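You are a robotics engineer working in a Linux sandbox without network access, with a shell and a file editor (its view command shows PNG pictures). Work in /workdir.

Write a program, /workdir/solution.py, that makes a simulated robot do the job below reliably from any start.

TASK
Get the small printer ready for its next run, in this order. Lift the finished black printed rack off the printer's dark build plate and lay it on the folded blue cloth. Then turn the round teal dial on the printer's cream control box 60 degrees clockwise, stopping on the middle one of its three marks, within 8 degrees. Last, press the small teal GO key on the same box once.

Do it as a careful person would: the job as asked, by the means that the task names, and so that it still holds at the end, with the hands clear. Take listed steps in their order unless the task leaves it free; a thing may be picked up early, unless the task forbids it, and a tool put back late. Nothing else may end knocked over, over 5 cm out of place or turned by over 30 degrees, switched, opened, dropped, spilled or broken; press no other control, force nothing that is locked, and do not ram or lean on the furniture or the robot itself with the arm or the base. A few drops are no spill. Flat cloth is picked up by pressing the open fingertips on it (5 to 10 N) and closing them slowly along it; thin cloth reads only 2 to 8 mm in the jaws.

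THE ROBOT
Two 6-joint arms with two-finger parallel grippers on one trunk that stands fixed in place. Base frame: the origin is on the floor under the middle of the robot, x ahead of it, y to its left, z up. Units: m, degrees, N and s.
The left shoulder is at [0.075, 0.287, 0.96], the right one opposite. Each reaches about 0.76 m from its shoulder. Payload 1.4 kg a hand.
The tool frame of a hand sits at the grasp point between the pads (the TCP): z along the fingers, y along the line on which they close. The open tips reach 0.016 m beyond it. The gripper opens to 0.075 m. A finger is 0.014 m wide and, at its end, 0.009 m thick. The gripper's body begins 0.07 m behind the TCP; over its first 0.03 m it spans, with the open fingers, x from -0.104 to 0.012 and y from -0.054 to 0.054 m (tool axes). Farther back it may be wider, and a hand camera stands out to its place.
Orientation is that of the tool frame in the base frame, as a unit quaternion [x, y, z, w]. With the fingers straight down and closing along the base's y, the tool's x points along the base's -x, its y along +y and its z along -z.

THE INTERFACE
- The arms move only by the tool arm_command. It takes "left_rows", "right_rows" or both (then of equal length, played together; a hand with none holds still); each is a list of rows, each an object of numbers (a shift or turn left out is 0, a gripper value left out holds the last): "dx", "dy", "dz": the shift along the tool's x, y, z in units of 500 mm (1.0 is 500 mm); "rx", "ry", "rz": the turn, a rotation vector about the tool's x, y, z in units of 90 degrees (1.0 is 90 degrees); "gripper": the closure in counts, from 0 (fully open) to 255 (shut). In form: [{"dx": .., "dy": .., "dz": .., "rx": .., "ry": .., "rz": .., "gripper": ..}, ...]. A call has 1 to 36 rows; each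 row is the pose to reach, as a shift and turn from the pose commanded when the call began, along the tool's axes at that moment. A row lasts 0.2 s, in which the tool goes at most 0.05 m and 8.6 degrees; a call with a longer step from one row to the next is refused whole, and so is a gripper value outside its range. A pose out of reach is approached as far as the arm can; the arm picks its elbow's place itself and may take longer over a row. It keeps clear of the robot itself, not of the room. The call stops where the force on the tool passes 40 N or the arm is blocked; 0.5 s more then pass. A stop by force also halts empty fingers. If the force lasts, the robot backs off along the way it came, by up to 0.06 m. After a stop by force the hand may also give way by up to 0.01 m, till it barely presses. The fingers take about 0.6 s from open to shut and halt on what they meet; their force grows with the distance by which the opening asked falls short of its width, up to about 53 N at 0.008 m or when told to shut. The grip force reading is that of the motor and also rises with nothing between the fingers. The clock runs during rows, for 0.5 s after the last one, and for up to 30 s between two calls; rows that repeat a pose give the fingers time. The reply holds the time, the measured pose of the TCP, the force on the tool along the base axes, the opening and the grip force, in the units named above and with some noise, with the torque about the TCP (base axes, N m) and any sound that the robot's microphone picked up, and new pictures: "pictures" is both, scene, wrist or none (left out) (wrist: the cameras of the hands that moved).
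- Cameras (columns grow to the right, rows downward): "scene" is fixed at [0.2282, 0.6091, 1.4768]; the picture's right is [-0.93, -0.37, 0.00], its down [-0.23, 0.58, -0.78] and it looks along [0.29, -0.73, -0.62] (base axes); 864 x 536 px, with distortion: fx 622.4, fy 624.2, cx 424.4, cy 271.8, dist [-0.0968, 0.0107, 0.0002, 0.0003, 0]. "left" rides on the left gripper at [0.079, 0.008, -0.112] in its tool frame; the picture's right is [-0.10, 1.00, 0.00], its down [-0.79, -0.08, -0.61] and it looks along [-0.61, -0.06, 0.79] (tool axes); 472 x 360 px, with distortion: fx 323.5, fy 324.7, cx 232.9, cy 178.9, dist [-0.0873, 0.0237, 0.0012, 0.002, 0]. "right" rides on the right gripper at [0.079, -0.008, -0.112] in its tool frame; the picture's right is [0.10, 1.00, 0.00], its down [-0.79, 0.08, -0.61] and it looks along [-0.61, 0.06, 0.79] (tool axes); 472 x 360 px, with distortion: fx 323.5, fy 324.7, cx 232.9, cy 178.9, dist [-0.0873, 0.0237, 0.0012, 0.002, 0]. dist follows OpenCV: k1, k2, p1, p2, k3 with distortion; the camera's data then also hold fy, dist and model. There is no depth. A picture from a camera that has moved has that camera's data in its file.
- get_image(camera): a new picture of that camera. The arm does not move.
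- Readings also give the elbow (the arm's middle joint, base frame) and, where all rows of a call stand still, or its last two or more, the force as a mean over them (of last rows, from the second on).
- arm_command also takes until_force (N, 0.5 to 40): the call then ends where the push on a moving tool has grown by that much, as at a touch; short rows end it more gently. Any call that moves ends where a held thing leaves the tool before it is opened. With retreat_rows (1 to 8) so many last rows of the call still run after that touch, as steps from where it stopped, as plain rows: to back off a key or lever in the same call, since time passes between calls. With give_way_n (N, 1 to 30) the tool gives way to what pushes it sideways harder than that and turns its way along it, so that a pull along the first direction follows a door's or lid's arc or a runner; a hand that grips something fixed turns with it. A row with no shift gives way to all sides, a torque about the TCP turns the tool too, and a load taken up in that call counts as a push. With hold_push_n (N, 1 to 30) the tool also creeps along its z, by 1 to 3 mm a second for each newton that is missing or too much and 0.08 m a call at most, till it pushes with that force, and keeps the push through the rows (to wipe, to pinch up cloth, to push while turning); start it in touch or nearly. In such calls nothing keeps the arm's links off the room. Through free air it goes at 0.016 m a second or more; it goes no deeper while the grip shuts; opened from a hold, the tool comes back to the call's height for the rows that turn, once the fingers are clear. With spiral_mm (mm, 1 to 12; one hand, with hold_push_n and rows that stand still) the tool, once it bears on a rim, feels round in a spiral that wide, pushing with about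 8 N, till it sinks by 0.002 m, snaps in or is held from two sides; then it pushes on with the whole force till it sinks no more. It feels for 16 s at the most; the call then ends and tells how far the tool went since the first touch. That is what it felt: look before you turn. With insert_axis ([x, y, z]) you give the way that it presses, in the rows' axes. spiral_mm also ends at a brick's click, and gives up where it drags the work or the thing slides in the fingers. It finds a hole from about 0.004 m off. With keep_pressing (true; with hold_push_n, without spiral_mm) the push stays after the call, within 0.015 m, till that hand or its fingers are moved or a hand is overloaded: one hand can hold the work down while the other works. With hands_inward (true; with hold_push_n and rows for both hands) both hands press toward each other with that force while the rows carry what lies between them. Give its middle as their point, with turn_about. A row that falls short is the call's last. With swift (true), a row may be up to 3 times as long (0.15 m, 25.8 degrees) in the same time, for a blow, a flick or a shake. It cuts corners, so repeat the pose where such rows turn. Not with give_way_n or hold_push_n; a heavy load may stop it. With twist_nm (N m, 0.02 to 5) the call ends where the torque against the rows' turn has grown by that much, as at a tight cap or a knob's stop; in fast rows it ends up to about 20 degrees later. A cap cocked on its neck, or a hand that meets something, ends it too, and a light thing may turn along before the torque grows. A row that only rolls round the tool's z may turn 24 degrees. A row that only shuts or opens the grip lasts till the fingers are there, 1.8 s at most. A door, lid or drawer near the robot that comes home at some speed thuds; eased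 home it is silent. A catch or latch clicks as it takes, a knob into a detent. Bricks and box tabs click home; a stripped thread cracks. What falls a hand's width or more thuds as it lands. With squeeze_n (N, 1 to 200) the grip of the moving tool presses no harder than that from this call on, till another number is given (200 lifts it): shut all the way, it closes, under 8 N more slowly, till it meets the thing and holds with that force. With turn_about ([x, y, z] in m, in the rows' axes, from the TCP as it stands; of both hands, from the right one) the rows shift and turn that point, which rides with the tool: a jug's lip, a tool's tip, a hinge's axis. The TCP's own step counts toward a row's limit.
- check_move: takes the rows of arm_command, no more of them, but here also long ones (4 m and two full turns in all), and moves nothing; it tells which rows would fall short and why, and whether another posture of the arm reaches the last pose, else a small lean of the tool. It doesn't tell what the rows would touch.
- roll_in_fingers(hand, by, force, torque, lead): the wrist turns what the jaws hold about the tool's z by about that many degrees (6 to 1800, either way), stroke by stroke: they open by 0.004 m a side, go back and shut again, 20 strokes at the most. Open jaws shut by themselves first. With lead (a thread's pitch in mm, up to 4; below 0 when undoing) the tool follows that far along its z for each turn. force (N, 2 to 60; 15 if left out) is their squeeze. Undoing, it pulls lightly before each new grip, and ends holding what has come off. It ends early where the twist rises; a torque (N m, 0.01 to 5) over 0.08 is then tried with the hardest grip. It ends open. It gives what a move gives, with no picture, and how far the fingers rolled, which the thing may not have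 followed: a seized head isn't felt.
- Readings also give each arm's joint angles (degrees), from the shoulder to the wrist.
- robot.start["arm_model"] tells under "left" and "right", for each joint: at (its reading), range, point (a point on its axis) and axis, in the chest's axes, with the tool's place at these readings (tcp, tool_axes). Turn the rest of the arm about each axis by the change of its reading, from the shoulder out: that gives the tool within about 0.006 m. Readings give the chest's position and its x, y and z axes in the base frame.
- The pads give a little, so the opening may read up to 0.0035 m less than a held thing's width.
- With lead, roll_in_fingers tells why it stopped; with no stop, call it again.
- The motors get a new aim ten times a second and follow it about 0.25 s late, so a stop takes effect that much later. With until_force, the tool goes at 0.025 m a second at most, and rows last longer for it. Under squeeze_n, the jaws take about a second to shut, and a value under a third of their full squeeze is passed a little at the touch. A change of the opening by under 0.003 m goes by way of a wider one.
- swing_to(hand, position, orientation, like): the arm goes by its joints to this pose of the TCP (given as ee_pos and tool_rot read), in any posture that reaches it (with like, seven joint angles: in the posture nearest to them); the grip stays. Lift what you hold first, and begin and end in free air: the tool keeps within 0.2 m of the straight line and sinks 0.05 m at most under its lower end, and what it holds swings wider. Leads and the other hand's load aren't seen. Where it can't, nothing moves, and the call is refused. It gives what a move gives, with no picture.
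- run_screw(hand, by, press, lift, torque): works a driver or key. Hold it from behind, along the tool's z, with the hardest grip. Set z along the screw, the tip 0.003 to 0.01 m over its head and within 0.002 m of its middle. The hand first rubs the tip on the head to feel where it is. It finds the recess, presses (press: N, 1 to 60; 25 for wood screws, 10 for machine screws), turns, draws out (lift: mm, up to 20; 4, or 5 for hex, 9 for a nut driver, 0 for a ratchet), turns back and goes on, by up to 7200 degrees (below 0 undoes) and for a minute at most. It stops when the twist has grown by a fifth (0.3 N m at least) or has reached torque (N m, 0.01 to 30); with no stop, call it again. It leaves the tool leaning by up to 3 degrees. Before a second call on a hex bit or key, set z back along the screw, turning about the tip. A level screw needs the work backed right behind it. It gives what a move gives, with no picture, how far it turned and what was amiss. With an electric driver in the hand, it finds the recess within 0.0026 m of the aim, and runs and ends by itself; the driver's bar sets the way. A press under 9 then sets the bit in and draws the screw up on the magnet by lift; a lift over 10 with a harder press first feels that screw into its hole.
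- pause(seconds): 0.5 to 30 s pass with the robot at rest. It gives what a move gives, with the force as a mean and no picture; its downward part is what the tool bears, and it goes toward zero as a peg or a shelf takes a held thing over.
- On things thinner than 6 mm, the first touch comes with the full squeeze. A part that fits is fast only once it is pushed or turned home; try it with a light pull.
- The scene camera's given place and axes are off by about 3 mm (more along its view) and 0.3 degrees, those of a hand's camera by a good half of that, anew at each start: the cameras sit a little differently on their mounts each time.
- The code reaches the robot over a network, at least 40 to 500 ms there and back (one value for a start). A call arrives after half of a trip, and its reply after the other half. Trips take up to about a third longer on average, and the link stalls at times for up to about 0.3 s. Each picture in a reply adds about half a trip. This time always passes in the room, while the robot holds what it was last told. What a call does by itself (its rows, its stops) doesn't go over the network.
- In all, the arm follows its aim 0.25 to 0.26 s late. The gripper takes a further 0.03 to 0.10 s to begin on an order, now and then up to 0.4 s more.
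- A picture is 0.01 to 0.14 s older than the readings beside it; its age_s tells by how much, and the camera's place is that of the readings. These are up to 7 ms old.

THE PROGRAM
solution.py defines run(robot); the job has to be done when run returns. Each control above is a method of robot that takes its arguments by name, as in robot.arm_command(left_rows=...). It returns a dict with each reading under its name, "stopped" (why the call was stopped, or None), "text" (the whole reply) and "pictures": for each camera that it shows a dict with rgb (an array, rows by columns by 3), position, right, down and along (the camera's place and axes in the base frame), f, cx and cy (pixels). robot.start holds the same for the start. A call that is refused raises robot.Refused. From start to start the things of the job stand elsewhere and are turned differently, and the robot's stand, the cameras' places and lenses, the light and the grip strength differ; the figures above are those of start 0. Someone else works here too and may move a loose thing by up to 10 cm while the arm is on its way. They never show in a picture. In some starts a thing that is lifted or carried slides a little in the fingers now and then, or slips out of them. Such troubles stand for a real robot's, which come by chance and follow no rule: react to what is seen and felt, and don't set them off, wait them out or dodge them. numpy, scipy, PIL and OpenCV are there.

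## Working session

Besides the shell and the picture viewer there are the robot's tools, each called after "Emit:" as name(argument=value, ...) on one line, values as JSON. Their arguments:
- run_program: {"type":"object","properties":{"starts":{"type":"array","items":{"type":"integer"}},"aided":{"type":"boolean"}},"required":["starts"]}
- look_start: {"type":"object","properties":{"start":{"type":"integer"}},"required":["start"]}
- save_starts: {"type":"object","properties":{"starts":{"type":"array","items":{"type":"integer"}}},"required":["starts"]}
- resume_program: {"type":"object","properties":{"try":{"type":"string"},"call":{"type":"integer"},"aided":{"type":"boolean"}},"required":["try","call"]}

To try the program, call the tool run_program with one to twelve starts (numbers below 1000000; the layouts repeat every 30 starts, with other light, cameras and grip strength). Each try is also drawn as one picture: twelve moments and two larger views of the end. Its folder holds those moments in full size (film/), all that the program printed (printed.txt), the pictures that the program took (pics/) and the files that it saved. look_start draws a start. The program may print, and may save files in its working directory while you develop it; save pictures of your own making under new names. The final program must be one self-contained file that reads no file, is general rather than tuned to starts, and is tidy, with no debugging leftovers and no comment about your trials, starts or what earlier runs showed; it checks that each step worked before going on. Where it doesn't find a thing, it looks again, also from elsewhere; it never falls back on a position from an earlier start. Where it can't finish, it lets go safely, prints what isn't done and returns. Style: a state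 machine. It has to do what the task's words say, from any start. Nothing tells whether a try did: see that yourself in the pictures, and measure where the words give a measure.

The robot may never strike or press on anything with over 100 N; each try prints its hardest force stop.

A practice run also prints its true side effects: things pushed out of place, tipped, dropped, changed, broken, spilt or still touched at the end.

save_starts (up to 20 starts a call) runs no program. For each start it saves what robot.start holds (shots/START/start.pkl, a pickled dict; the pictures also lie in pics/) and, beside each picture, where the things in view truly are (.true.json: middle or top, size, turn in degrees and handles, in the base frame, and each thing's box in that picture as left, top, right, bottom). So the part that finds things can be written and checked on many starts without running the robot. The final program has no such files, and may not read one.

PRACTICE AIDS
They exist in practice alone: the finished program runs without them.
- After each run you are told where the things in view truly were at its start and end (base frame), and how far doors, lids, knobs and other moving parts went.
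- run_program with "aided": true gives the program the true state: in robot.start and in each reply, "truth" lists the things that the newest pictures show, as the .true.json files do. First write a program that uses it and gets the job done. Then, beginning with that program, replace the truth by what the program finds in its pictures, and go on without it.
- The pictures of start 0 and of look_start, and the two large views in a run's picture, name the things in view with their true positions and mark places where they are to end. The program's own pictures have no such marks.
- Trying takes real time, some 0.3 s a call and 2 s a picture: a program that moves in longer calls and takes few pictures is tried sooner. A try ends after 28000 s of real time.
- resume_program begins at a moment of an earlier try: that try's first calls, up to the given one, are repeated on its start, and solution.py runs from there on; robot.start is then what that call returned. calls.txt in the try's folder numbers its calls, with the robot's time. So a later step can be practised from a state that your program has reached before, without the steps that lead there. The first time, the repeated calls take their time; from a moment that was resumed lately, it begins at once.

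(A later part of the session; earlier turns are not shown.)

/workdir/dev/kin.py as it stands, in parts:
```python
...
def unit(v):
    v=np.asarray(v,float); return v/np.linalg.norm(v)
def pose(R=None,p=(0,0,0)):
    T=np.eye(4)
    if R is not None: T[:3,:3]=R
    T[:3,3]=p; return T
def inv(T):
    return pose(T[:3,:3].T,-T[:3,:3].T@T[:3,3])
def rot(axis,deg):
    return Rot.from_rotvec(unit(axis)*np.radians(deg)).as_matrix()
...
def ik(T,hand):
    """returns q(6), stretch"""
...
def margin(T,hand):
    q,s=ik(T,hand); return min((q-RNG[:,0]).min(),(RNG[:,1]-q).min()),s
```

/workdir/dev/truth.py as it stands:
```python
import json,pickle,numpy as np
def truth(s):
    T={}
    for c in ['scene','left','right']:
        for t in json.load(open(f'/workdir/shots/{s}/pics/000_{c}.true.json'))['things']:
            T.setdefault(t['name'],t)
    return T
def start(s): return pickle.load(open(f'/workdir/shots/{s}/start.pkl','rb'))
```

```bash
cd /workdir; cat > dev/ex_base.py <<'E'
import pickle,time
def unitv(v): return unit(v)
def tool(r,h): return pose(Rot.from_quat(r[h+'_tool_rot']).as_matrix(),r[h+'_ee_pos'])
def campose(p):
    return pose(Rot.from_matrix(np.array([p['right'],p['down'],p['along']]).T).as_matrix(),p['position'])
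class X:
    def __init__(s,robot):
        s.robot=robot; s.r=robot.start; s.log=[]; s.cmd={h:tool(s.r,h) for h in ('left','right')}
        s.truth={t['name']:t for t in (s.r.get('truth') or [])} if isinstance(s.r.get('truth'),list) else {}
        s.cam={}
        for h in ('left','right'):
            sg=1 if h=='left' else -1
            Rm=np.array([[-0.10*sg,1,0],[-0.79,-0.08*sg,-0.61],[-0.61,-0.06*sg,0.79]]).T
            s.cam[h]=pose(Rot.from_matrix(Rm).as_matrix(),[0.079,0.008*sg,-0.112])
    def note(s,tag,r):
        s.r=r; s.log.append((tag,r,{h:c.copy() for h,c in s.cmd.items()})); return r
    def save(s): pickle.dump(s.log,open('log.pkl','wb'))
    def err(s,h):
        D=tool(s.r,h); return np.round((D[:3,3]-s.cmd[h][:3,3])*1000,1),np.round(np.degrees(Rot.from_matrix(D[:3,:3]@s.cmd[h][:3,:3].T).as_rotvec()),1)
    def swing(s,h,T,tag='swing'):
        q,_=ik(T,h)
        r=s.robot.swing_to(hand=h,position=[float(v) for v in T[:3,3]],orientation=[float(v) for v in Rot.from_matrix(T[:3,:3]).as_quat()],like=[float(v) for v in np.insert(q,2,0)])
        s.cmd[h]=T.copy(); s.note(tag,r); print(tag,h,'t',r['time_s'],r['stopped'],s.err(h),r[h+'_wrist_force'],r[h+'_joint angles']); return r
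    def rows(s,h,T,step=0.03,turn=6,grip=None):
        D=inv(s.cmd[h])@T; rv=np.degrees(Rot.from_matrix(D[:3,:3]).as_rotvec())
        n=int(max(1,np.ceil(np.linalg.norm(D[:3,3])/step),np.ceil(np.linalg.norm(rv)/turn)))
        out=[]
        for i in range(1,n+1):
            v=np.r_[D[:3,3]/0.5,rv/90]*i/n
            row=dict(zip(('dx','dy','dz','rx','ry','rz'),map(float,v)))
            if grip is not None: row['gripper']=grip
            out.append(row)
        return out
    def move(s,h,T,tag='move',step=0.03,turn=6,grip=None,**kw):
        r=s.robot.arm_command(**{h+'_rows':s.rows(h,T,step,turn,grip)},**kw)
        s.cmd[h]=T.copy(); s.note(tag,r); print(tag,h,'t',r['time_s'],r['stopped'],s.err(h),r[h+'_wrist_force'],r[h+'_opening']); return r
    def pic(s,c,tag='pic'):
        return s.note(tag,s.robot.get_image(camera=c))
def frame(z,y,p):
    z=unit(z); y=unit(y-z*(np.dot(y,z))); return pose(np.array([np.cross(y,z),y,z]).T,p)
def find_view(x,h,target,dist,direction,pix=(0,-0.25),prefer=0):
    """camera at target-dist*direction, target seen at normalised pix; search roll"""
    best=None; d=unit(direction); ray=unit([pix[0],pix[1],1])
    R0=Rot.align_vectors([d],[ray])[0].as_matrix()
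    for roll in range(0,360,5):
        C=pose(rot(d,roll)@R0,np.asarray(target)-dist*d); T=C@inv(x.cam[h])
        m,st=margin(T,h)
        if m>4 and st>0.01:
            sc=abs(ik(T,h)[0][5]-prefer)
            if best is None or sc<best[0]: best=(sc,T)
    return None if best is None else best[1]
E
cat > dev/e1.py <<'E'
def run(robot):
    x=X(robot); print(type(robot.start.get('truth')), str(robot.start.get('truth'))[:300])
    dial=np.array([0.499,0.017,0.803]); ax=unit([0.2418,0.2418,-0.9397]); rack=np.array([0.684,-0.063,0.86])
    f=unit([1,1,0]); l=unit([-1,1,0]); up=np.array([0,0,1.])
    x.swing('left',frame(-up,np.array([0,1.,0]),[0.3,0.35,1.05]))
    for d in (0.15,0.10,0.06,0.03):
        T=frame(ax,l,dial-ax*d); print(margin(T,'right'))
        (x.swing if d==0.15 else x.move)('right',T,f'dial{d}'); x.pic('right',f'dial{d}')
    print(x.r['text'])
    x.pic('scene')
    x.move('right',frame(ax,l,dial-ax*0.2))
    for dist,dr in ((0.3,f*0.6-up),(0.25,f*0.4-up),(0.25,f*1.0-up),(0.25,f*0.3-up-l*0.4),(0.22,f*0.5-up+l*0.4)):
        T=find_view(x,'right',rack,dist,dr)
        if T is None: print('none'); continue
        print('tcp',T[:3,3],T[:3,2])
        x.swing('right',T); x.pic('right','rack')
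    x.pic('scene')
    x.save()
E
cat > dev/mk.sh <<'E'
cd /workdir; cat dev/kin.py dev/ex_base.py "$@" > solution.py
E
sh dev/mk.sh dev/e1.py
python3 - <<'E'
import sys; sys.path.insert(0,'/workdir'); sys.path.insert(0,'/workdir/dev')
from solution import *
from truth import *
class R: start=start(3)
x=X(R)
rack=np.array([0.684,-0.063,0.86]);f=unit([1,1,0]); l=unit([-1,1,0]); up=np.array([0,0,1.])
for dist,dr in ((0.3,f*0.6-up),(0.25,f*0.4-up),(0.25,f*1.0-up),(0.25,f*0.3-up-l*0.4),(0.22,f*0.5-up+l*0.4)):
    T=find_view(x,'right',rack,dist,dr)
    if T is not None: print(np.round([(T[:3,3]-[0.499,0.017,0])@v for v in (f,l,up)],3),T[:3,2].round(2),ik(T,'right'))
    else: print(None)
E
```

```text
[-0.007 -0.16   1.004] [ 0.57  0.01 -0.82] (array([ 28.46349517,  46.33591331,  45.66587083,  56.04233052,
       105.12534127, -89.43738159]), np.float64(0.019869407109299964))
[ 0.026 -0.16   0.965] [ 0.57  0.01 -0.82] (array([  29.16696849,   51.21609689,   47.46816218,   49.90710298,
        105.47310291, -110.88281685]), np.float64(0.02216087642053355))
[ 0.005 -0.166  0.954] [ 0.55  0.11 -0.83] (array([ 25.7390499 ,  55.38668747,  36.39869447,  55.08944153,
        97.85245772, -58.8687734 ]), np.float64(0.010035597967590237))
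[ 0.041 -0.121  0.952] [ 0.69 -0.3  -0.66] (array([  38.6397715 ,   61.89775559,   38.77755969,   51.51403287,
        131.39654583, -105.78988004]), np.float64(0.012246646966713626))
None
```

Emit:
run_program(starts=[3], aided=true)

```text
start 3: the program crashed; ended at 0 s after 1 calls; force stops 0; side effects: none; picture: runs/003_start3/film.png
truly, at the start (base frame, m): printed tool rack middle [0.684, -0.063, 0.86], turned 45.0 degrees; folded cleaning cloth middle [0.317, 0.23, 0.77], turned -46.0 degrees; small printer dial middle [0.499, 0.017, 0.803], turned to 0.0 degrees (shut 0.0, open 120.0); go key middle [0.527, -0.023, 0.794], slid to -0.0 (shut 0.0, open 0.002); small printer feed tube middle [0.62, 0.157, 1.117]; small printer type key middle [0.549, -0.004, 0.805], slid to -0.0 (shut 0.0, open 0.002); usb stick middle [0.332, 0.424, 0.764], turned -25.0 degrees; crimson pla spool middle [0.52, 0.378, 0.81], turned -25.0 degrees; nozzle dish middle [0.392, 0.484, 0.767], turned 45.0 degrees; small printer head cable middle [0.697, 0.137, 1.186]; small printer head middle [0.717, 0.073, 0.984], slid to 0.0 (shut -0.015, open 0.21)
truly, at the end (base frame, m): printed tool rack middle [0.684, -0.063, 0.86], turned 45.0 degrees; folded cleaning cloth middle [0.317, 0.23, 0.77], turned -46.0 degrees; small printer dial middle [0.499, 0.017, 0.803], turned to 0.0 degrees (shut 0.0, open 120.0); go key middle [0.527, -0.023, 0.794], slid to -0.0 (shut 0.0, open 0.002); small printer feed tube middle [0.62, 0.157, 1.117]; small printer type key middle [0.549, -0.004, 0.805], slid to -0.0 (shut 0.0, open 0.002); usb stick middle [0.332, 0.424, 0.764], turned -25.0 degrees; crimson pla spool middle [0.52, 0.378, 0.81], turned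 -25.0 degrees; nozzle dish middle [0.392, 0.484, 0.767], turned 45.0 degrees; small printer head cable middle [0.697, 0.137, 1.186]; small printer head middle [0.717, 0.073, 0.984], slid to 0.0 (shut -0.015, open 0.21)
truly, parts that move: small printer dial turns from 0 (shut) to 120 (open) degrees: 0 at the start, 0 to 0 on the way, 0 at the end; go key slides from 0 (shut) to 2 (open) mm: -0 at the start, -0 to -0 on the way, -0 at the end; small printer type key slides from 0 (shut) to 2 (open) mm: -0 at the start, -0 to -0 on the way, -0 at the end; small printer head slides from -15 (shut) to 210 (open) mm: 0 at the start, 0 to 0 on the way, 0 at the end
<class 'list'> [{'name': 'printed tool rack', 'centre': [0.684, -0.063, 0.86], 'size': [0.168, 0.063, 0.02], 'yaw': 45.0, 'tilt': 0, 'foot_top_z': [0.85, 0.87]}, {'name': 'folded cleaning cloth', 'centre': [0.317, 0.23, 0.77], 'size': [0.161, 0.168, 0.02], 'yaw': -46.0, 'tilt': 0, 'foot_top_z': [0.759, 0.781]}, {'
Traceback (most recent call last):
  File "solution.py", line 102, in run
    x.swing('left',frame(-up,np.array([0,1.,0]),[0.3,0.35,1.05]))
    ~~~~~~~^^^^^^^^^^^^^^^^^^^^^^^^^^^^^^^^^^^^^^^^^^^^^^^^^^^^^^
  File "solution.py", line 68, in swing
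    r=s.robot.swing_to(hand=h,position=[float(v) for v in T[:3,3]],orientation=[float(v) for v in Rot.from_matrix(T[:3,:3]).as_quat()],like=[float(v) for v in np.insert(q,2,0)])
Refused: it found no way there; nothing moved
```

```bash
cd /workdir; sed -i 's/\[0.3,0.35,1.05\]/[0.3,0.35,1.01]/; s/; print(type(robot.start.*$//' dev/e1.py; sh dev/mk.sh dev/e1.py; python3 -c "
from solution import *
for z in (1.05,1.01): print(ik(frame([0,0,-1],np.array([0,1.,0]),[0.3,0.35,z]),'left'))"
```

```text
(array([-9.9849602 ,  5.51560766, 82.71497051, 91.76942183, 90.        ,
       -9.9849602 ]), np.float64(0.09061877723158551))
(array([-9.9849602 ,  3.82368418, 93.81623947, 82.36007635, 90.        ,
       -9.9849602 ]), np.float64(0.12085789855739015))
```

Emit:
run_program(starts=[3], aided=true)

```text
start 3: the program ran to its end; ended at 21 s after 20 calls; force stops 0; side effects: none; picture: runs/004_start3/film.png
truly, at the start (base frame, m): printed tool rack middle [0.684, -0.063, 0.86], turned 45.0 degrees; folded cleaning cloth middle [0.317, 0.23, 0.77], turned -46.0 degrees; small printer dial middle [0.499, 0.017, 0.803], turned to 0.0 degrees (shut 0.0, open 120.0); go key middle [0.527, -0.023, 0.794], slid to -0.0 (shut 0.0, open 0.002); small printer feed tube middle [0.62, 0.157, 1.117]; small printer type key middle [0.549, -0.004, 0.805], slid to -0.0 (shut 0.0, open 0.002); usb stick middle [0.332, 0.424, 0.764], turned -25.0 degrees; crimson pla spool middle [0.52, 0.378, 0.81], turned -25.0 degrees; nozzle dish middle [0.392, 0.484, 0.767], turned 45.0 degrees; small printer head cable middle [0.697, 0.137, 1.186]; small printer head middle [0.717, 0.073, 0.984], slid to 0.0 (shut -0.015, open 0.21)
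truly, at the end (base frame, m): printed tool rack middle [0.684, -0.063, 0.86], turned 45.0 degrees; folded cleaning cloth middle [0.317, 0.23, 0.77], turned -46.0 degrees; small printer dial middle [0.499, 0.017, 0.803], turned to 0.0 degrees (shut 0.0, open 120.0); go key middle [0.527, -0.023, 0.794], slid to -0.0 (shut 0.0, open 0.002); slate build plate middle [0.721, -0.073, 0.849], turned -45.0 degrees; small printer bed middle [0.716, -0.071, 0.837], slid to 0.0 (shut 0.0, open 0.17); small printer type key middle [0.549, -0.004, 0.805], slid to -0.0 (shut 0.0, open 0.002); small printer head middle [0.717, 0.073, 0.984], slid to 0.0 (shut -0.015, open 0.21); small printer beam middle [0.761, 0.057, 0.986], slid to 0.0 (shut -0.08, open 0.08); usb stick middle [0.332, 0.424, 0.764], turned -25.0 degrees; small printer feed tube middle [0.62, 0.157, 1.117]; nozzle dish middle [0.392, 0.484, 0.767], turned 45.0 degrees; crimson pla spool middle [0.52, 0.378, 0.81], turned -25.0 degrees; printed enclosure middle [0.315, 0.555, 0.771], turned -45.0 degrees; small printer head cable middle [0.697, 0.137, 1.186]; curved print scrap middle [0.829, 0.158, 0.762], turned -45.0 degrees
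truly, parts that move: small printer dial turns from 0 (shut) to 120 (open) degrees: 0 at the start, 0 to 0 on the way, 0 at the end; go key slides from 0 (shut) to 2 (open) mm: -0 at the start, -0 to -0 on the way, -0 at the end; small printer type key slides from 0 (shut) to 2 (open) mm: -0 at the start, -0 to -0 on the way, -0 at the end; small printer head slides from -15 (shut) to 210 (open) mm: 0 at the start, 0 to 0 on the way, 0 at the end; dryer dial turns from 0 (shut) to 120 (open) degrees: 0 at the start, 0 to 0 on the way, 0 at the end; small printer bed slides from 0 (shut) to 170 (open) mm: 0 at the start, 0 to 0 on the way, 0 at the end; small printer beam slides from -80 (shut) to 80 (open) mm: 0 at the start, 0 to 0 on the way, 0 at the end; small printer power switch turns from -12 (shut) to 12 (open) degrees: 12 at the start, 12 to 12 on the way, 12 at the end
swing left t 1.4 None (array([ 1.9,  0.4, -0.7]), array([0.2, 0.3, 0. ])) [2.5, -0.2, 2.1] [-9.9, 4.5, 0.0, 93.4, 82.4, 90.2, -9.9]
(np.float64(24.071356480411957), np.float64(0.030282159132949515))
dial0.15 right t 2.9 None (array([ 1.1, -1.2,  2.4]), array([ 0.2, -0.4, -0.6])) [-7.4, -5.5, -3.7] [34.4, 42.7, 0.0, 53.6, 63.5, 86.6, -9.5]
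(np.float64(31.39517466048074), np.float64(0.034603697035333836))
dial0.1 right t 4.8 None (array([ 1.8, -1. ,  6.7]), array([ 0.2, -0.5, -0.2])) [-2.6, -1.9, 1.7] 0.0752
(np.float64(36.07657845283877), np.float64(0.034338274193608354))
dial0.06 right t 6.8 None (array([-0.4, -2.4,  4.3]), array([-0.2, -0. , -0.1])) [-0.6, -0.8, 0.4] 0.0752
(np.float64(38.86229830586352), np.float64(0.0319657227780476))
dial0.03 right t 8.7 None (array([-0.1, -3.2,  4.2]), array([-0.1,  0. ,  0. ])) [-7.7, -5.8, 0.6] 0.0752
taken
move right t 12.2 None (array([ 1.8,  1.9, -8.2]), array([-0.5,  0.7, -0.4])) [3.7, 3.1, -0.7] 0.0752
tcp [ 0.60692504 -0.1011682   1.00418319] [ 0.57352973  0.0141187  -0.81906307]
swing right t 13.8 None (array([-1.7,  0.4,  4.2]), array([ 0.7, -0.1, -0.1])) [-12.5, -6.9, -4.4] [28.5, 45.8, 0.0, 45.7, 56.3, 104.8, -88.9]
tcp [ 0.63075733 -0.07762796  0.96526728] [ 0.56858619  0.01181638 -0.82253882]
swing right t 15.7 None (array([ 0. , -1.5,  9. ]), array([ 0.8, -0.4, -0.3])) [4.1, 1.8, 2.4] [28.9, 50.5, 0.0, 47.0, 50.4, 105.1, -110.6]
tcp [ 0.6198608  -0.09672983  0.95422538] [ 0.54696572  0.11202487 -0.82962578]
swing right t 17.8 None (array([0.2, 0.6, 5.4]), array([-0.1, -0.5,  0.2])) [-15.4, -7.0, -3.5] [25.8, 54.9, 0.0, 36.4, 55.1, 98.0, -59.2]
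tcp [ 0.61321937 -0.03919366  0.95248417] [ 0.68627722 -0.29796941 -0.66350419]
swing right t 19.9 None (array([-0.5,  2.8,  3.8]), array([ 0.9, -0.2,  0.3])) [3.9, 4.5, 1.4] [38.8, 61.3, 0.0, 39.1, 51.1, 130.8, -105.7]
none
```

```bash
cd /workdir; ls runs/004_start3 runs/004_start3/pics runs/004_start3/film; cat runs/004_start3/calls.txt | cut -c1-150 | head -8; cat > dev/sheet.py <<'E'
import sys,pickle,numpy as np,cv2
def sheet(ims,cols,out,scale=1):
    ims=[cv2.resize(i,None,fx=scale,fy=scale,interpolation=cv2.INTER_CUBIC) if scale!=1 else i for i in ims]
    H=max(i.shape[0] for i in ims);W=max(i.shape[1] for i in ims)
    rows=(len(ims)+cols-1)//cols; M=np.zeros((rows*H,cols*W,3),np.uint8)
    for k,i in enumerate(ims):
        if i.ndim==2: i=np.dstack([i]*3)
        M[k//cols*H:k//cols*H+i.shape[0],k%cols*W:k%cols*W+i.shape[1]]=i
    cv2.imwrite(out,M[...,::-1])
def pics(run,cams=('left','right')):
    log=pickle.load(open(f'/workdir/runs/{run}/log.pkl','rb'))
    return [(e[0],c,p,e[1]) for e in log for c,p in (e[1].get('pictures') or {}).items() if c in cams]
if __name__=='__main__':
    P=pics(sys.argv[1],sys.argv[2].split(','))
    sheet([p[2]['rgb'] for p in P],int(sys.argv[3]),'/workdir/dev/z.png',float(sys.argv[4]) if len(sys.argv)>4 else 1)
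    print([p[0] for p in P])
E
python3 dev/sheet.py 004_start3 right 4; python3 -c "
import pickle
log=pickle.load(open('runs/004_start3/log.pkl','rb'))
print(log[2][1].keys()); print(log[3][1]['text']); print(log[1][1]['text'])"
```

```text
runs/004_start3:
calls.txt
film
film.png
log.pkl
pics
printed.txt
solution.py

runs/004_start3/film:
00_0s.png
01_0s.png
02_6s.png
03_6s.png
04_10s.png
05_10s.png
06_16s.png
07_16s.png
08_21s.png
09_21s.png
10_21s.png
11_21s.png

runs/004_start3/pics:
000_left.json
000_left.png
000_right.json
000_right.png
000_scene.json
000_scene.png
003_right.json
003_right.png
005_right.json
005_right.png
008_right.json
008_right.png
010_right.json
010_right.png
011_scene.json
011_scene.png
014_right.json
014_right.png
017_right.json
017_right.png
019_right.json
019_right.png
021_right.json
021_right.png
022_scene.json
022_scene.png
1 1.4 s swing_to
2 2.9 s swing_to
3 3.3 s get_image
4 4.8 s arm_command
5 5.3 s get_image
6 6.8 s arm_command
7 7.2 s get_image
8 8.7 s arm_command
['dial0.15', 'dial0.1', 'dial0.06', 'dial0.03', 'rack', 'rack', 'rack', 'rack']
dict_keys(['stopped', 'text', 'taken', 'truth', 'pictures'])
time_s: 4.8
left_ee_pos: [0.3014, 0.3506, 1.0093]
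left_tool_rot: [-0.001, 1.0, 0.002, -0.004]
left_wrist_force: [2.3, 0.4, 1.6]
left_ft_torque: [-0.06, -0.01, 0.01]
left_opening: 0.0752
left_grasp_force: 0.1
left_joint angles: [-9.9, 4.4, 0.0, 93.4, 82.5, 90.2, -9.9]
left_elbow: [0.1001, 0.3084, 1.2206]
right_ee_pos: [0.4766, -0.0082, 0.9037]
right_tool_rot: [-0.375, 0.91, 0.066, 0.165]
right_wrist_force: [-2.6, -1.9, 1.7]
right_ft_torque: [-0.06, 0.03, -0.02]
right_opening: 0.0752
right_grasp_force: 0.1
right_joint angles: [34.7, 47.3, 0.0, 55.3, 57.2, 86.7, -9.4]
right_elbow: [0.2366, -0.177, 1.1413]
right joints allow a turn about the tool's z of: [130.0, -110.0]
chest position: [0.0, -0.0001, 0.96]
chest axes: [[1.0, 0.0, 0.0], [0.0, 1.0, 0.0], [0.0, 0.0, 1.0]]
time_s: 2.9
left_ee_pos: [0.3015, 0.3507, 1.0093]
left_tool_rot: [-0.001, 1.0, 0.002, -0.004]
left_wrist_force: [3.2, 0.2, 1.3]
left_ft_torque: [0.01, -0.01, 0.01]
left_opening: 0.0752
left_grasp_force: 0.1
left_joint angles: [-9.9, 4.4, 0.0, 93.4, 82.5, 90.2, -9.9]
left_elbow: [0.1001, 0.3084, 1.2206]
right_ee_pos: [0.4638, -0.0205, 0.9464]
right_tool_rot: [-0.372, 0.911, 0.066, 0.165]
right_wrist_force: [-7.4, -5.5, -3.7]
right_ft_torque: [-0.01, -0.04, -0.08]
right_opening: 0.0752
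right_grasp_force: 0.0
right_joint angles: [34.4, 42.7, 0.0, 53.6, 63.5, 86.6, -9.5]
right_elbow: [0.2252, -0.187, 1.1531]
chest position: [0.0, -0.0001, 0.96]
chest axes: [[1.0, 0.0, 0.0], [0.0, 1.0, 0.0], [0.0, 0.0, 1.0]]
```

View /workdir/dev/z.png

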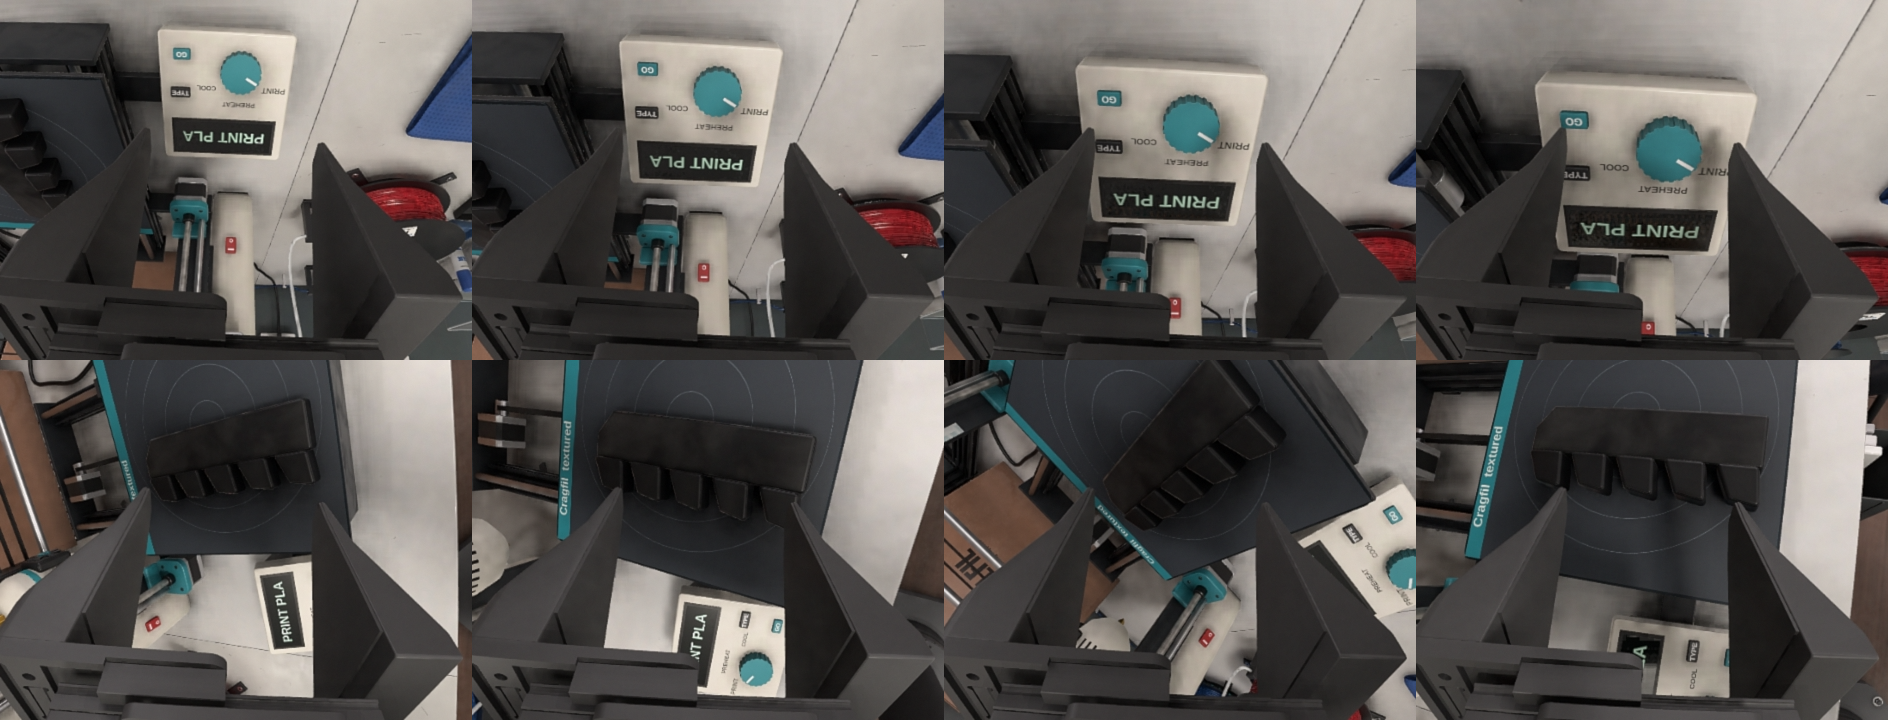

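```bash
cd /workdir; python3 - <<'E'
import sys; sys.path.insert(0,'dev')
from sheet import *
from truth import *
P=pics('004_start3',('right',))
g=lambda im: np.clip(((im/255.)**0.6)*400,0,255).astype(np.uint8)
L=[g(p[2]['rgb'][20:180,100:380]) for p in (P[4],P[5],P[7])]
L.append(g(P[6][2]['rgb'][0:180,100:380]))
for s in (0,22):
    im=start(s)['pictures']['scene']['rgb']; b=truth(s)['printed tool rack']['box']
    c=cv2.getRectSubPix(im,(140,90),((b[0]+b[2])/2,(b[1]+b[3])/2)); L.append(cv2.resize(g(c),None,fx=2,fy=2,interpolation=cv2.INTER_CUBIC))
sheet(L,2,'dev/z.png',2.8)
E
```

```text
(no output)
```

View /workdir/dev/z.png

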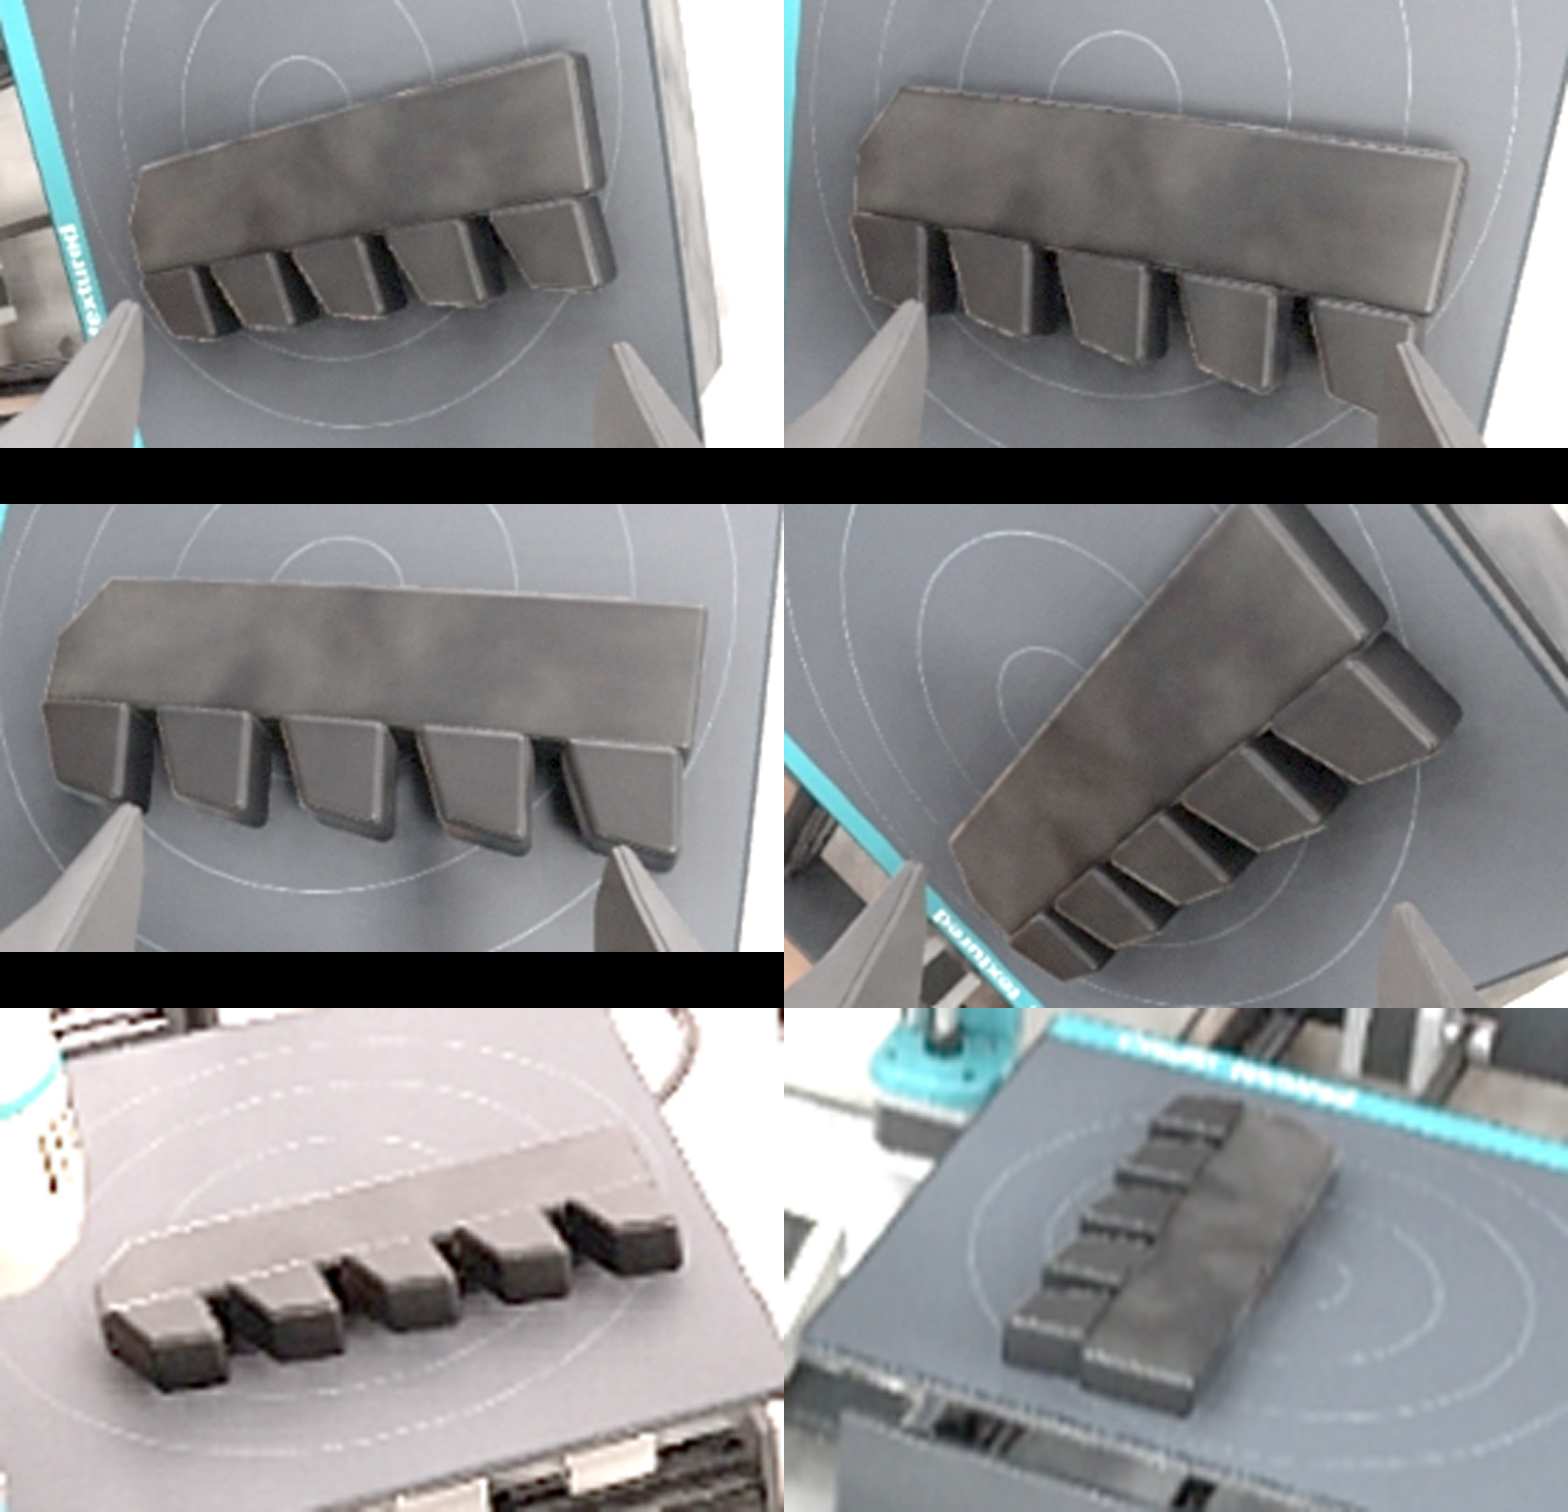

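```bash
cd /workdir; cat > dev/vis0.py <<'E'
import numpy as np,cv2
from kin import *
def campose(p):
    return pose(Rot.from_matrix(np.array([p['right'],p['down'],p['along']]).T).as_matrix(),p['position'])
def proj(p,C,X):
    q=(np.asarray(X,float)-C[:3,3])@C[:3,:3]; x,y=q[...,0]/q[...,2],q[...,1]/q[...,2]
    k1,k2,p1,p2,k3=p['dist']; r2=x*x+y*y; g=1+r2*(k1+r2*(k2+r2*k3))
    return np.stack([p['f']*(x*g+2*p1*x*y+p2*(r2+2*x*x))+p['cx'],p['fy']*(y*g+p1*(r2+2*y*y)+2*p2*x*y)+p['cy']],-1)
def rectify(p,C,F,xr,yr,res):
    """rows: frame x from high to low, cols: frame y from high to low"""
    xs=np.arange(xr[1],xr[0],-res); ys=np.arange(yr[1],yr[0],-res)
    G=np.stack([*np.meshgrid(xs,ys,indexing='ij'),np.zeros((len(xs),len(ys)))],-1)@F[:3,:3].T+F[:3,3]
    uv=proj(p,C,G).astype(np.float32)
    return cv2.remap(p['rgb'],uv[...,0],uv[...,1],cv2.INTER_CUBIC)
def grid(im,xr,yr,res,step=0.01):
    im=im.copy()
    for x in np.arange(np.ceil(xr[0]/step),xr[1]/step)*step:
        r=int(round((xr[1]-x)/res)); cv2.line(im,(0,r),(12,r),(255,0,0)); cv2.putText(im,f'{x*1000:.0f}',(14,r+4),0,0.35,(255,0,0))
        for y in np.arange(np.ceil(yr[0]/step),yr[1]/step)*step: cv2.circle(im,(int(round((yr[1]-y)/res)),r),1,(255,0,0),-1)
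    for y in np.arange(np.ceil(yr[0]/step),yr[1]/step)*step:
        c=int(round((yr[1]-y)/res)); cv2.putText(im,f'{y*1000:.0f}',(c-8,12),0,0.35,(255,0,0))
    return im
E
python3 - <<'E'
import sys; sys.path.insert(0,'dev')
from sheet import *
from truth import *
from vis0 import *
np.set_printoptions(precision=4,suppress=True)
# mean geometry from truth
A={}
for s in range(30):
    T=truth(s); d=T['small printer dial']; yaw=np.round(np.degrees(np.arctan2(d['axis'][1],d['axis'][0])))
    R=rot([0,0,1],yaw)@rot([0,1,0],-20); o=np.array(d['pivot'])
    for n in ('small printer dial','go key','small printer type key'):
        if n in T:
            A.setdefault(n+' c',[]).append(R.T@(T[n]['centre']-o)); A.setdefault(n+' h',[]).append(R.T@(T[n]['handles'][0]-o))
for k,v in A.items(): print(k,np.mean(v,0)*1000,np.std(v,0)*1000)
print([truth(s)['small printer dial']['pivot'] for s in (0,1,2,3,19,28)])
P=pics('004_start3',('right',))
F=pose(rot([0,0,1],45)@rot([0,1,0],-20),truth(3)['small printer dial']['pivot'])
xr,yr=(-0.05,0.10),(-0.08,0.06)
sheet([grid(rectify(P[i][2],campose(P[i][2]),F,xr,yr,0.0002),xr,yr,0.0002) for i in (0,2)],2,'dev/z.png')
E
```

```text
small printer dial c [-0.1083 -0.0236  4.2961] [0.2684 0.2877 0.0977]
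small printer dial h [ 0.1021 -0.0707  7.4121] [0.4207 0.4601 0.1531]
go key c [-12.1447 -47.8891  -0.9006] [0.2912 0.31   0.106 ]
go key h [-11.9662 -48.0777   1.1628] [0.3301 0.4477 0.1202]
small printer type key c [ 19.8984 -50.0331  -0.8574] [0.2222 0.3555 0.0809]
small printer type key h [ 20.0674 -50.0023   1.2095] [0.4255 0.4729 0.1549]
[[0.571, 0.019, 0.799], [0.536, -0.017, 0.799], [0.571, -0.052, 0.799], [0.501, 0.018, 0.799], [0.517, 0.059, 0.799], [0.567, 0.109, 0.799]]
```

View /workdir/dev/z.png

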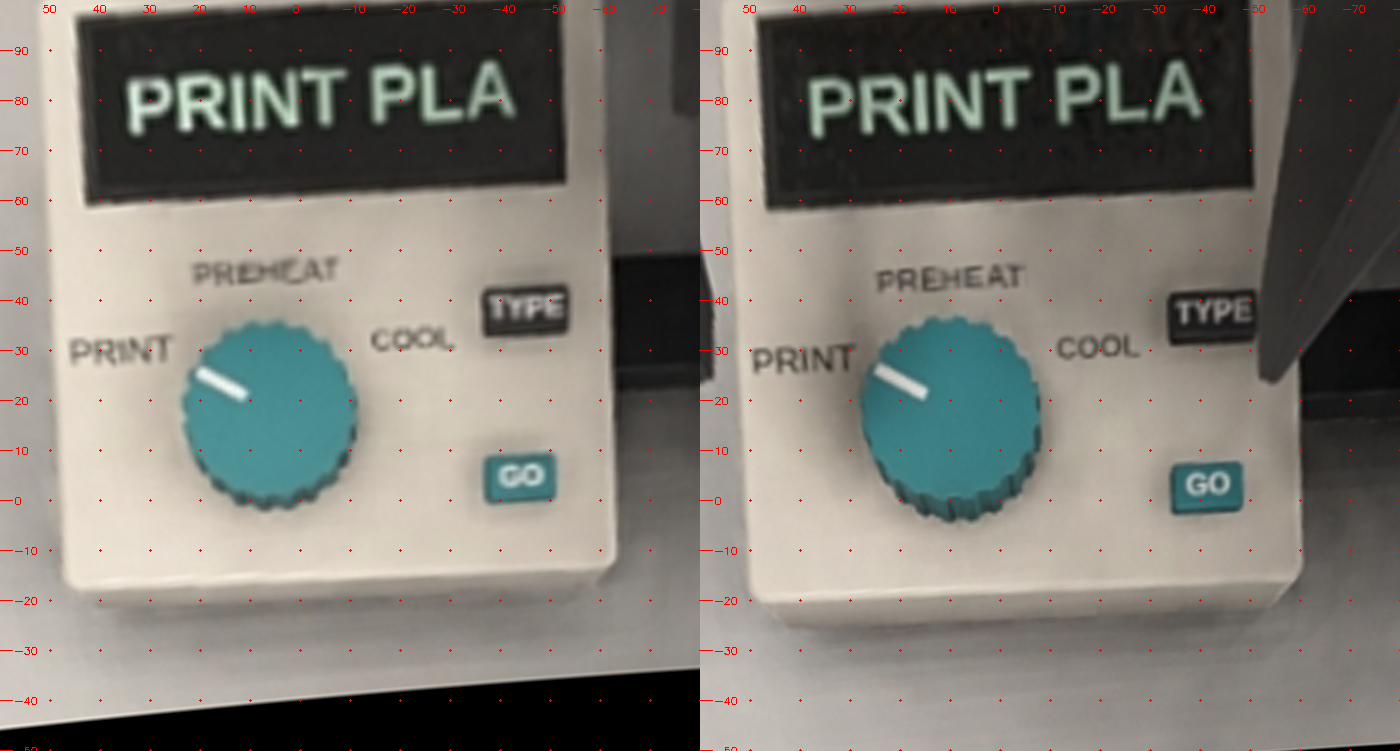

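```bash
cd /workdir; cat > dev/e2.py <<'E'
def run(robot):
    x=X(robot); rng=np.random.default_rng(1)
    d=x.truth['small printer dial']; yaw=np.degrees(np.arctan2(d['axis'][1],d['axis'][0]))
    P=pose(rot([0,0,1],yaw),[*d['pivot'][:2],0]); target=P[:3,:3]@[0.02,-0.01,0.805]+P[:3,3]
    up=np.array([0,0,1.]); import io,contextlib
    park={'left':frame(-up,np.array([0,1.,0]),[0.25,0.45,1.01]),'right':frame(-up,np.array([0,1.,0]),[0.25,-0.45,1.01])}
    with contextlib.redirect_stdout(io.StringIO()):
      x.swing('left',park['left'])
      for h in ('right','left'):
        n=0
        while n<22:
            dr=P[:3,:3]@unit([rng.uniform(-0.3,2.5),rng.uniform(-1.3,1.3),-1]); dist=rng.uniform(0.18,0.3)
            ray=unit([rng.uniform(-0.15,0.15),rng.uniform(-0.3,-0.2),1]); R0=Rot.align_vectors([dr],[ray])[0].as_matrix()
            C=pose(rot(dr,rng.uniform(0,360))@R0,target-dist*dr); T=C@inv(x.cam[h])
            m,st=margin(T,h); L=inv(P)@T
            pts=np.array([[0,0.05,0.016,1],[0,-0.05,0.016,1],[-0.1,0.05,-0.07,1],[-0.1,-0.05,-0.07,1],[0.09,0,-0.11,1]])@L.T
            if m<4 or st<0.004 or pts[:,2].min()<0.9 or pts[:,0].max()>0.1 or T[0,3]<0.36: continue
            try: x.swing(h,T)
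            except robot.Refused: continue
            x.pic(h); n+=1
        x.swing(h,park[h])
    x.save()
E
sh dev/mk.sh dev/e2.py
```

```text
(no output)
```

Emit:
run_program(starts=[1,15], aided=true)

```text
start 1: the program ran to its end; ended at 72 s after 91 calls; force stops 0; side effects: none; picture: runs/005_start1/film.png
truly, at the start (base frame, m): printed tool rack middle [0.719, -0.099, 0.86], turned 45.0 degrees; folded cleaning cloth middle [0.341, 0.201, 0.77], turned 39.0 degrees; small printer dial middle [0.535, -0.018, 0.803], turned to 0.0 degrees (shut 0.0, open 120.0); go key middle [0.562, -0.059, 0.794], slid to -0.0 (shut 0.0, open 0.002); usb stick middle [0.368, 0.389, 0.764], turned -25.0 degrees; small printer feed tube middle [0.655, 0.122, 1.117]; small printer type key middle [0.585, -0.039, 0.805], slid to -0.0 (shut 0.0, open 0.002); crimson pla spool middle [0.555, 0.343, 0.81], turned -25.0 degrees; brass nozzle middle [0.419, 0.44, 0.769], turned -45.0 degrees; nozzle dish middle [0.428, 0.449, 0.767], turned 45.0 degrees; brass nozzle middle [0.436, 0.457, 0.769], turned -45.0 degrees
truly, at the end (base frame, m): printed tool rack middle [0.719, -0.099, 0.86], turned 45.0 degrees; folded cleaning cloth middle [0.341, 0.201, 0.77], turned 39.0 degrees; small printer dial middle [0.535, -0.018, 0.803], turned to 0.0 degrees (shut 0.0, open 120.0); go key middle [0.562, -0.059, 0.794], slid to -0.0 (shut 0.0, open 0.002); art brush middle [0.211, 0.536, 0.765], turned -43.0 degrees; printed enclosure middle [0.35, 0.52, 0.771], turned -45.0 degrees; marker pen middle [0.216, 0.569, 0.769], turned -48.0 degrees; usb stick middle [0.368, 0.389, 0.764], turned -25.0 degrees; printed plaque middle [0.267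, 0.599, 0.767], turned -45.0 degrees; dryer dial middle [0.369, 0.598, 0.784], turned to 0.0 degrees (shut 0.0, open 120.0); nozzle dish middle [0.428, 0.449, 0.767], turned 45.0 degrees; dryer start key middle [0.33, 0.648, 0.786], slid to -0.0 (shut 0.0, open 0.002); filler tin middle [0.198, 0.672, 0.771], turned -45.0 degrees; filler tin lid middle [0.129, 0.646, 0.762], turned -20.0 degrees; glue stick middle [0.499, 0.605, 0.808], turned -45.0 degrees; dryer lid middle [0.407, 0.747, 0.884], turned to -0.0 degrees (shut 0.0, open 95.0)
truly, parts that move: small printer dial turns from 0 (shut) to 120 (open) degrees: 0 at the start, 0 to 0 on the way, 0 at the end; go key slides from 0 (shut) to 2 (open) mm: -0 at the start, -0 to -0 on the way, -0 at the end; small printer type key slides from 0 (shut) to 2 (open) mm: -0 at the start, -0 to -0 on the way, -0 at the end; dryer dial turns from 0 (shut) to 120 (open) degrees: 0 at the start, 0 to 0 on the way, 0 at the end; dryer start key slides from 0 (shut) to 2 (open) mm: -0 at the start, -0 to -0 on the way, -0 at the end; small printer head slides from -15 (shut) to 210 (open) mm: 0 at the start, 0 to 0 on the way, 0 at the end; small printer bed slides from 0 (shut) to 170 (open) mm: 0 at the start, 0 to 0 on the way, 0 at the end; small printer power switch turns from -12 (shut) to 12 (open) degrees: 12 at the start, 12 to 12 on the way, 12 at the end

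start 15: the program ran to its end; ended at 106 s after 91 calls; force stops 0; side effects: none; picture: runs/005_start15/film.png
truly, at the start (base frame, m): printed tool rack middle [0.79, -0.098, 0.86], turned 45.0 degrees; folded cleaning cloth middle [0.38, 0.168, 0.77], turned 43.0 degrees; small printer dial middle [0.606, -0.018, 0.803], turned to 0.0 degrees (shut 0.0, open 120.0); go key middle [0.633, -0.058, 0.794], slid to -0.0 (shut 0.0, open 0.002); usb stick middle [0.438, 0.389, 0.764], turned -25.0 degrees; small printer type key middle [0.655, -0.039, 0.805], slid to -0.0 (shut 0.0, open 0.002)
truly, at the end (base frame, m): printed tool rack middle [0.79, -0.098, 0.86], turned 45.0 degrees; folded cleaning cloth middle [0.38, 0.168, 0.77], turned 43.0 degrees; small printer dial middle [0.606, -0.018, 0.803], turned to 0.0 degrees (shut 0.0, open 120.0); go key middle [0.633, -0.058, 0.794], slid to -0.0 (shut 0.0, open 0.002); art brush middle [0.281, 0.536, 0.765], turned -43.0 degrees; marker pen middle [0.286, 0.569, 0.769], turned -48.0 degrees; printed plaque middle [0.337, 0.599, 0.767], turned -45.0 degrees; printed enclosure middle [0.421, 0.52, 0.771], turned -45.0 degrees; usb stick middle [0.438, 0.389, 0.764], turned -25.0 degrees; filler tin lid middle [0.2, 0.646, 0.762], turned -20.0 degrees; filler tin middle [0.268, 0.672, 0.771], turned -45.0 degrees; dryer dial middle [0.44, 0.598, 0.784], turned to 0.0 degrees (shut 0.0, open 120.0); dryer start key middle [0.4, 0.648, 0.786], slid to -0.0 (shut 0.0, open 0.002); nozzle dish middle [0.498, 0.449, 0.767], turned 45.0 degrees; bench scale tare button middle [0.144, 0.703, 0.779], slid to -0.0 (shut 0.0, open 0.002); printed sensor case middle [0.544, 0.523, 0.768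], turned -54.0 degrees
truly, parts that move: small printer dial turns from 0 (shut) to 120 (open) degrees: 0 at the start, 0 to 0 on the way, 0 at the end; go key slides from 0 (shut) to 2 (open) mm: -0 at the start, -0 to -0 on the way, -0 at the end; small printer type key slides from 0 (shut) to 2 (open) mm: -0 at the start, -0 to -0 on the way, -0 at the end; dryer dial turns from 0 (shut) to 120 (open) degrees: 0 at the start, 0 to 0 on the way, 0 at the end; dryer start key slides from 0 (shut) to 2 (open) mm: -0 at the start, -0 to -0 on the way, -0 at the end; bench scale tare button slides from 0 (shut) to 2 (open) mm: -0 at the start, -0 to -0 on the way, -0 at the end; small printer head slides from -15 (shut) to 210 (open) mm: 0 at the start, 0 to 0 on the way, 0 at the end; small printer bed slides from 0 (shut) to 170 (open) mm: 0 at the start, 0 to 0 on the way, 0 at the end
```

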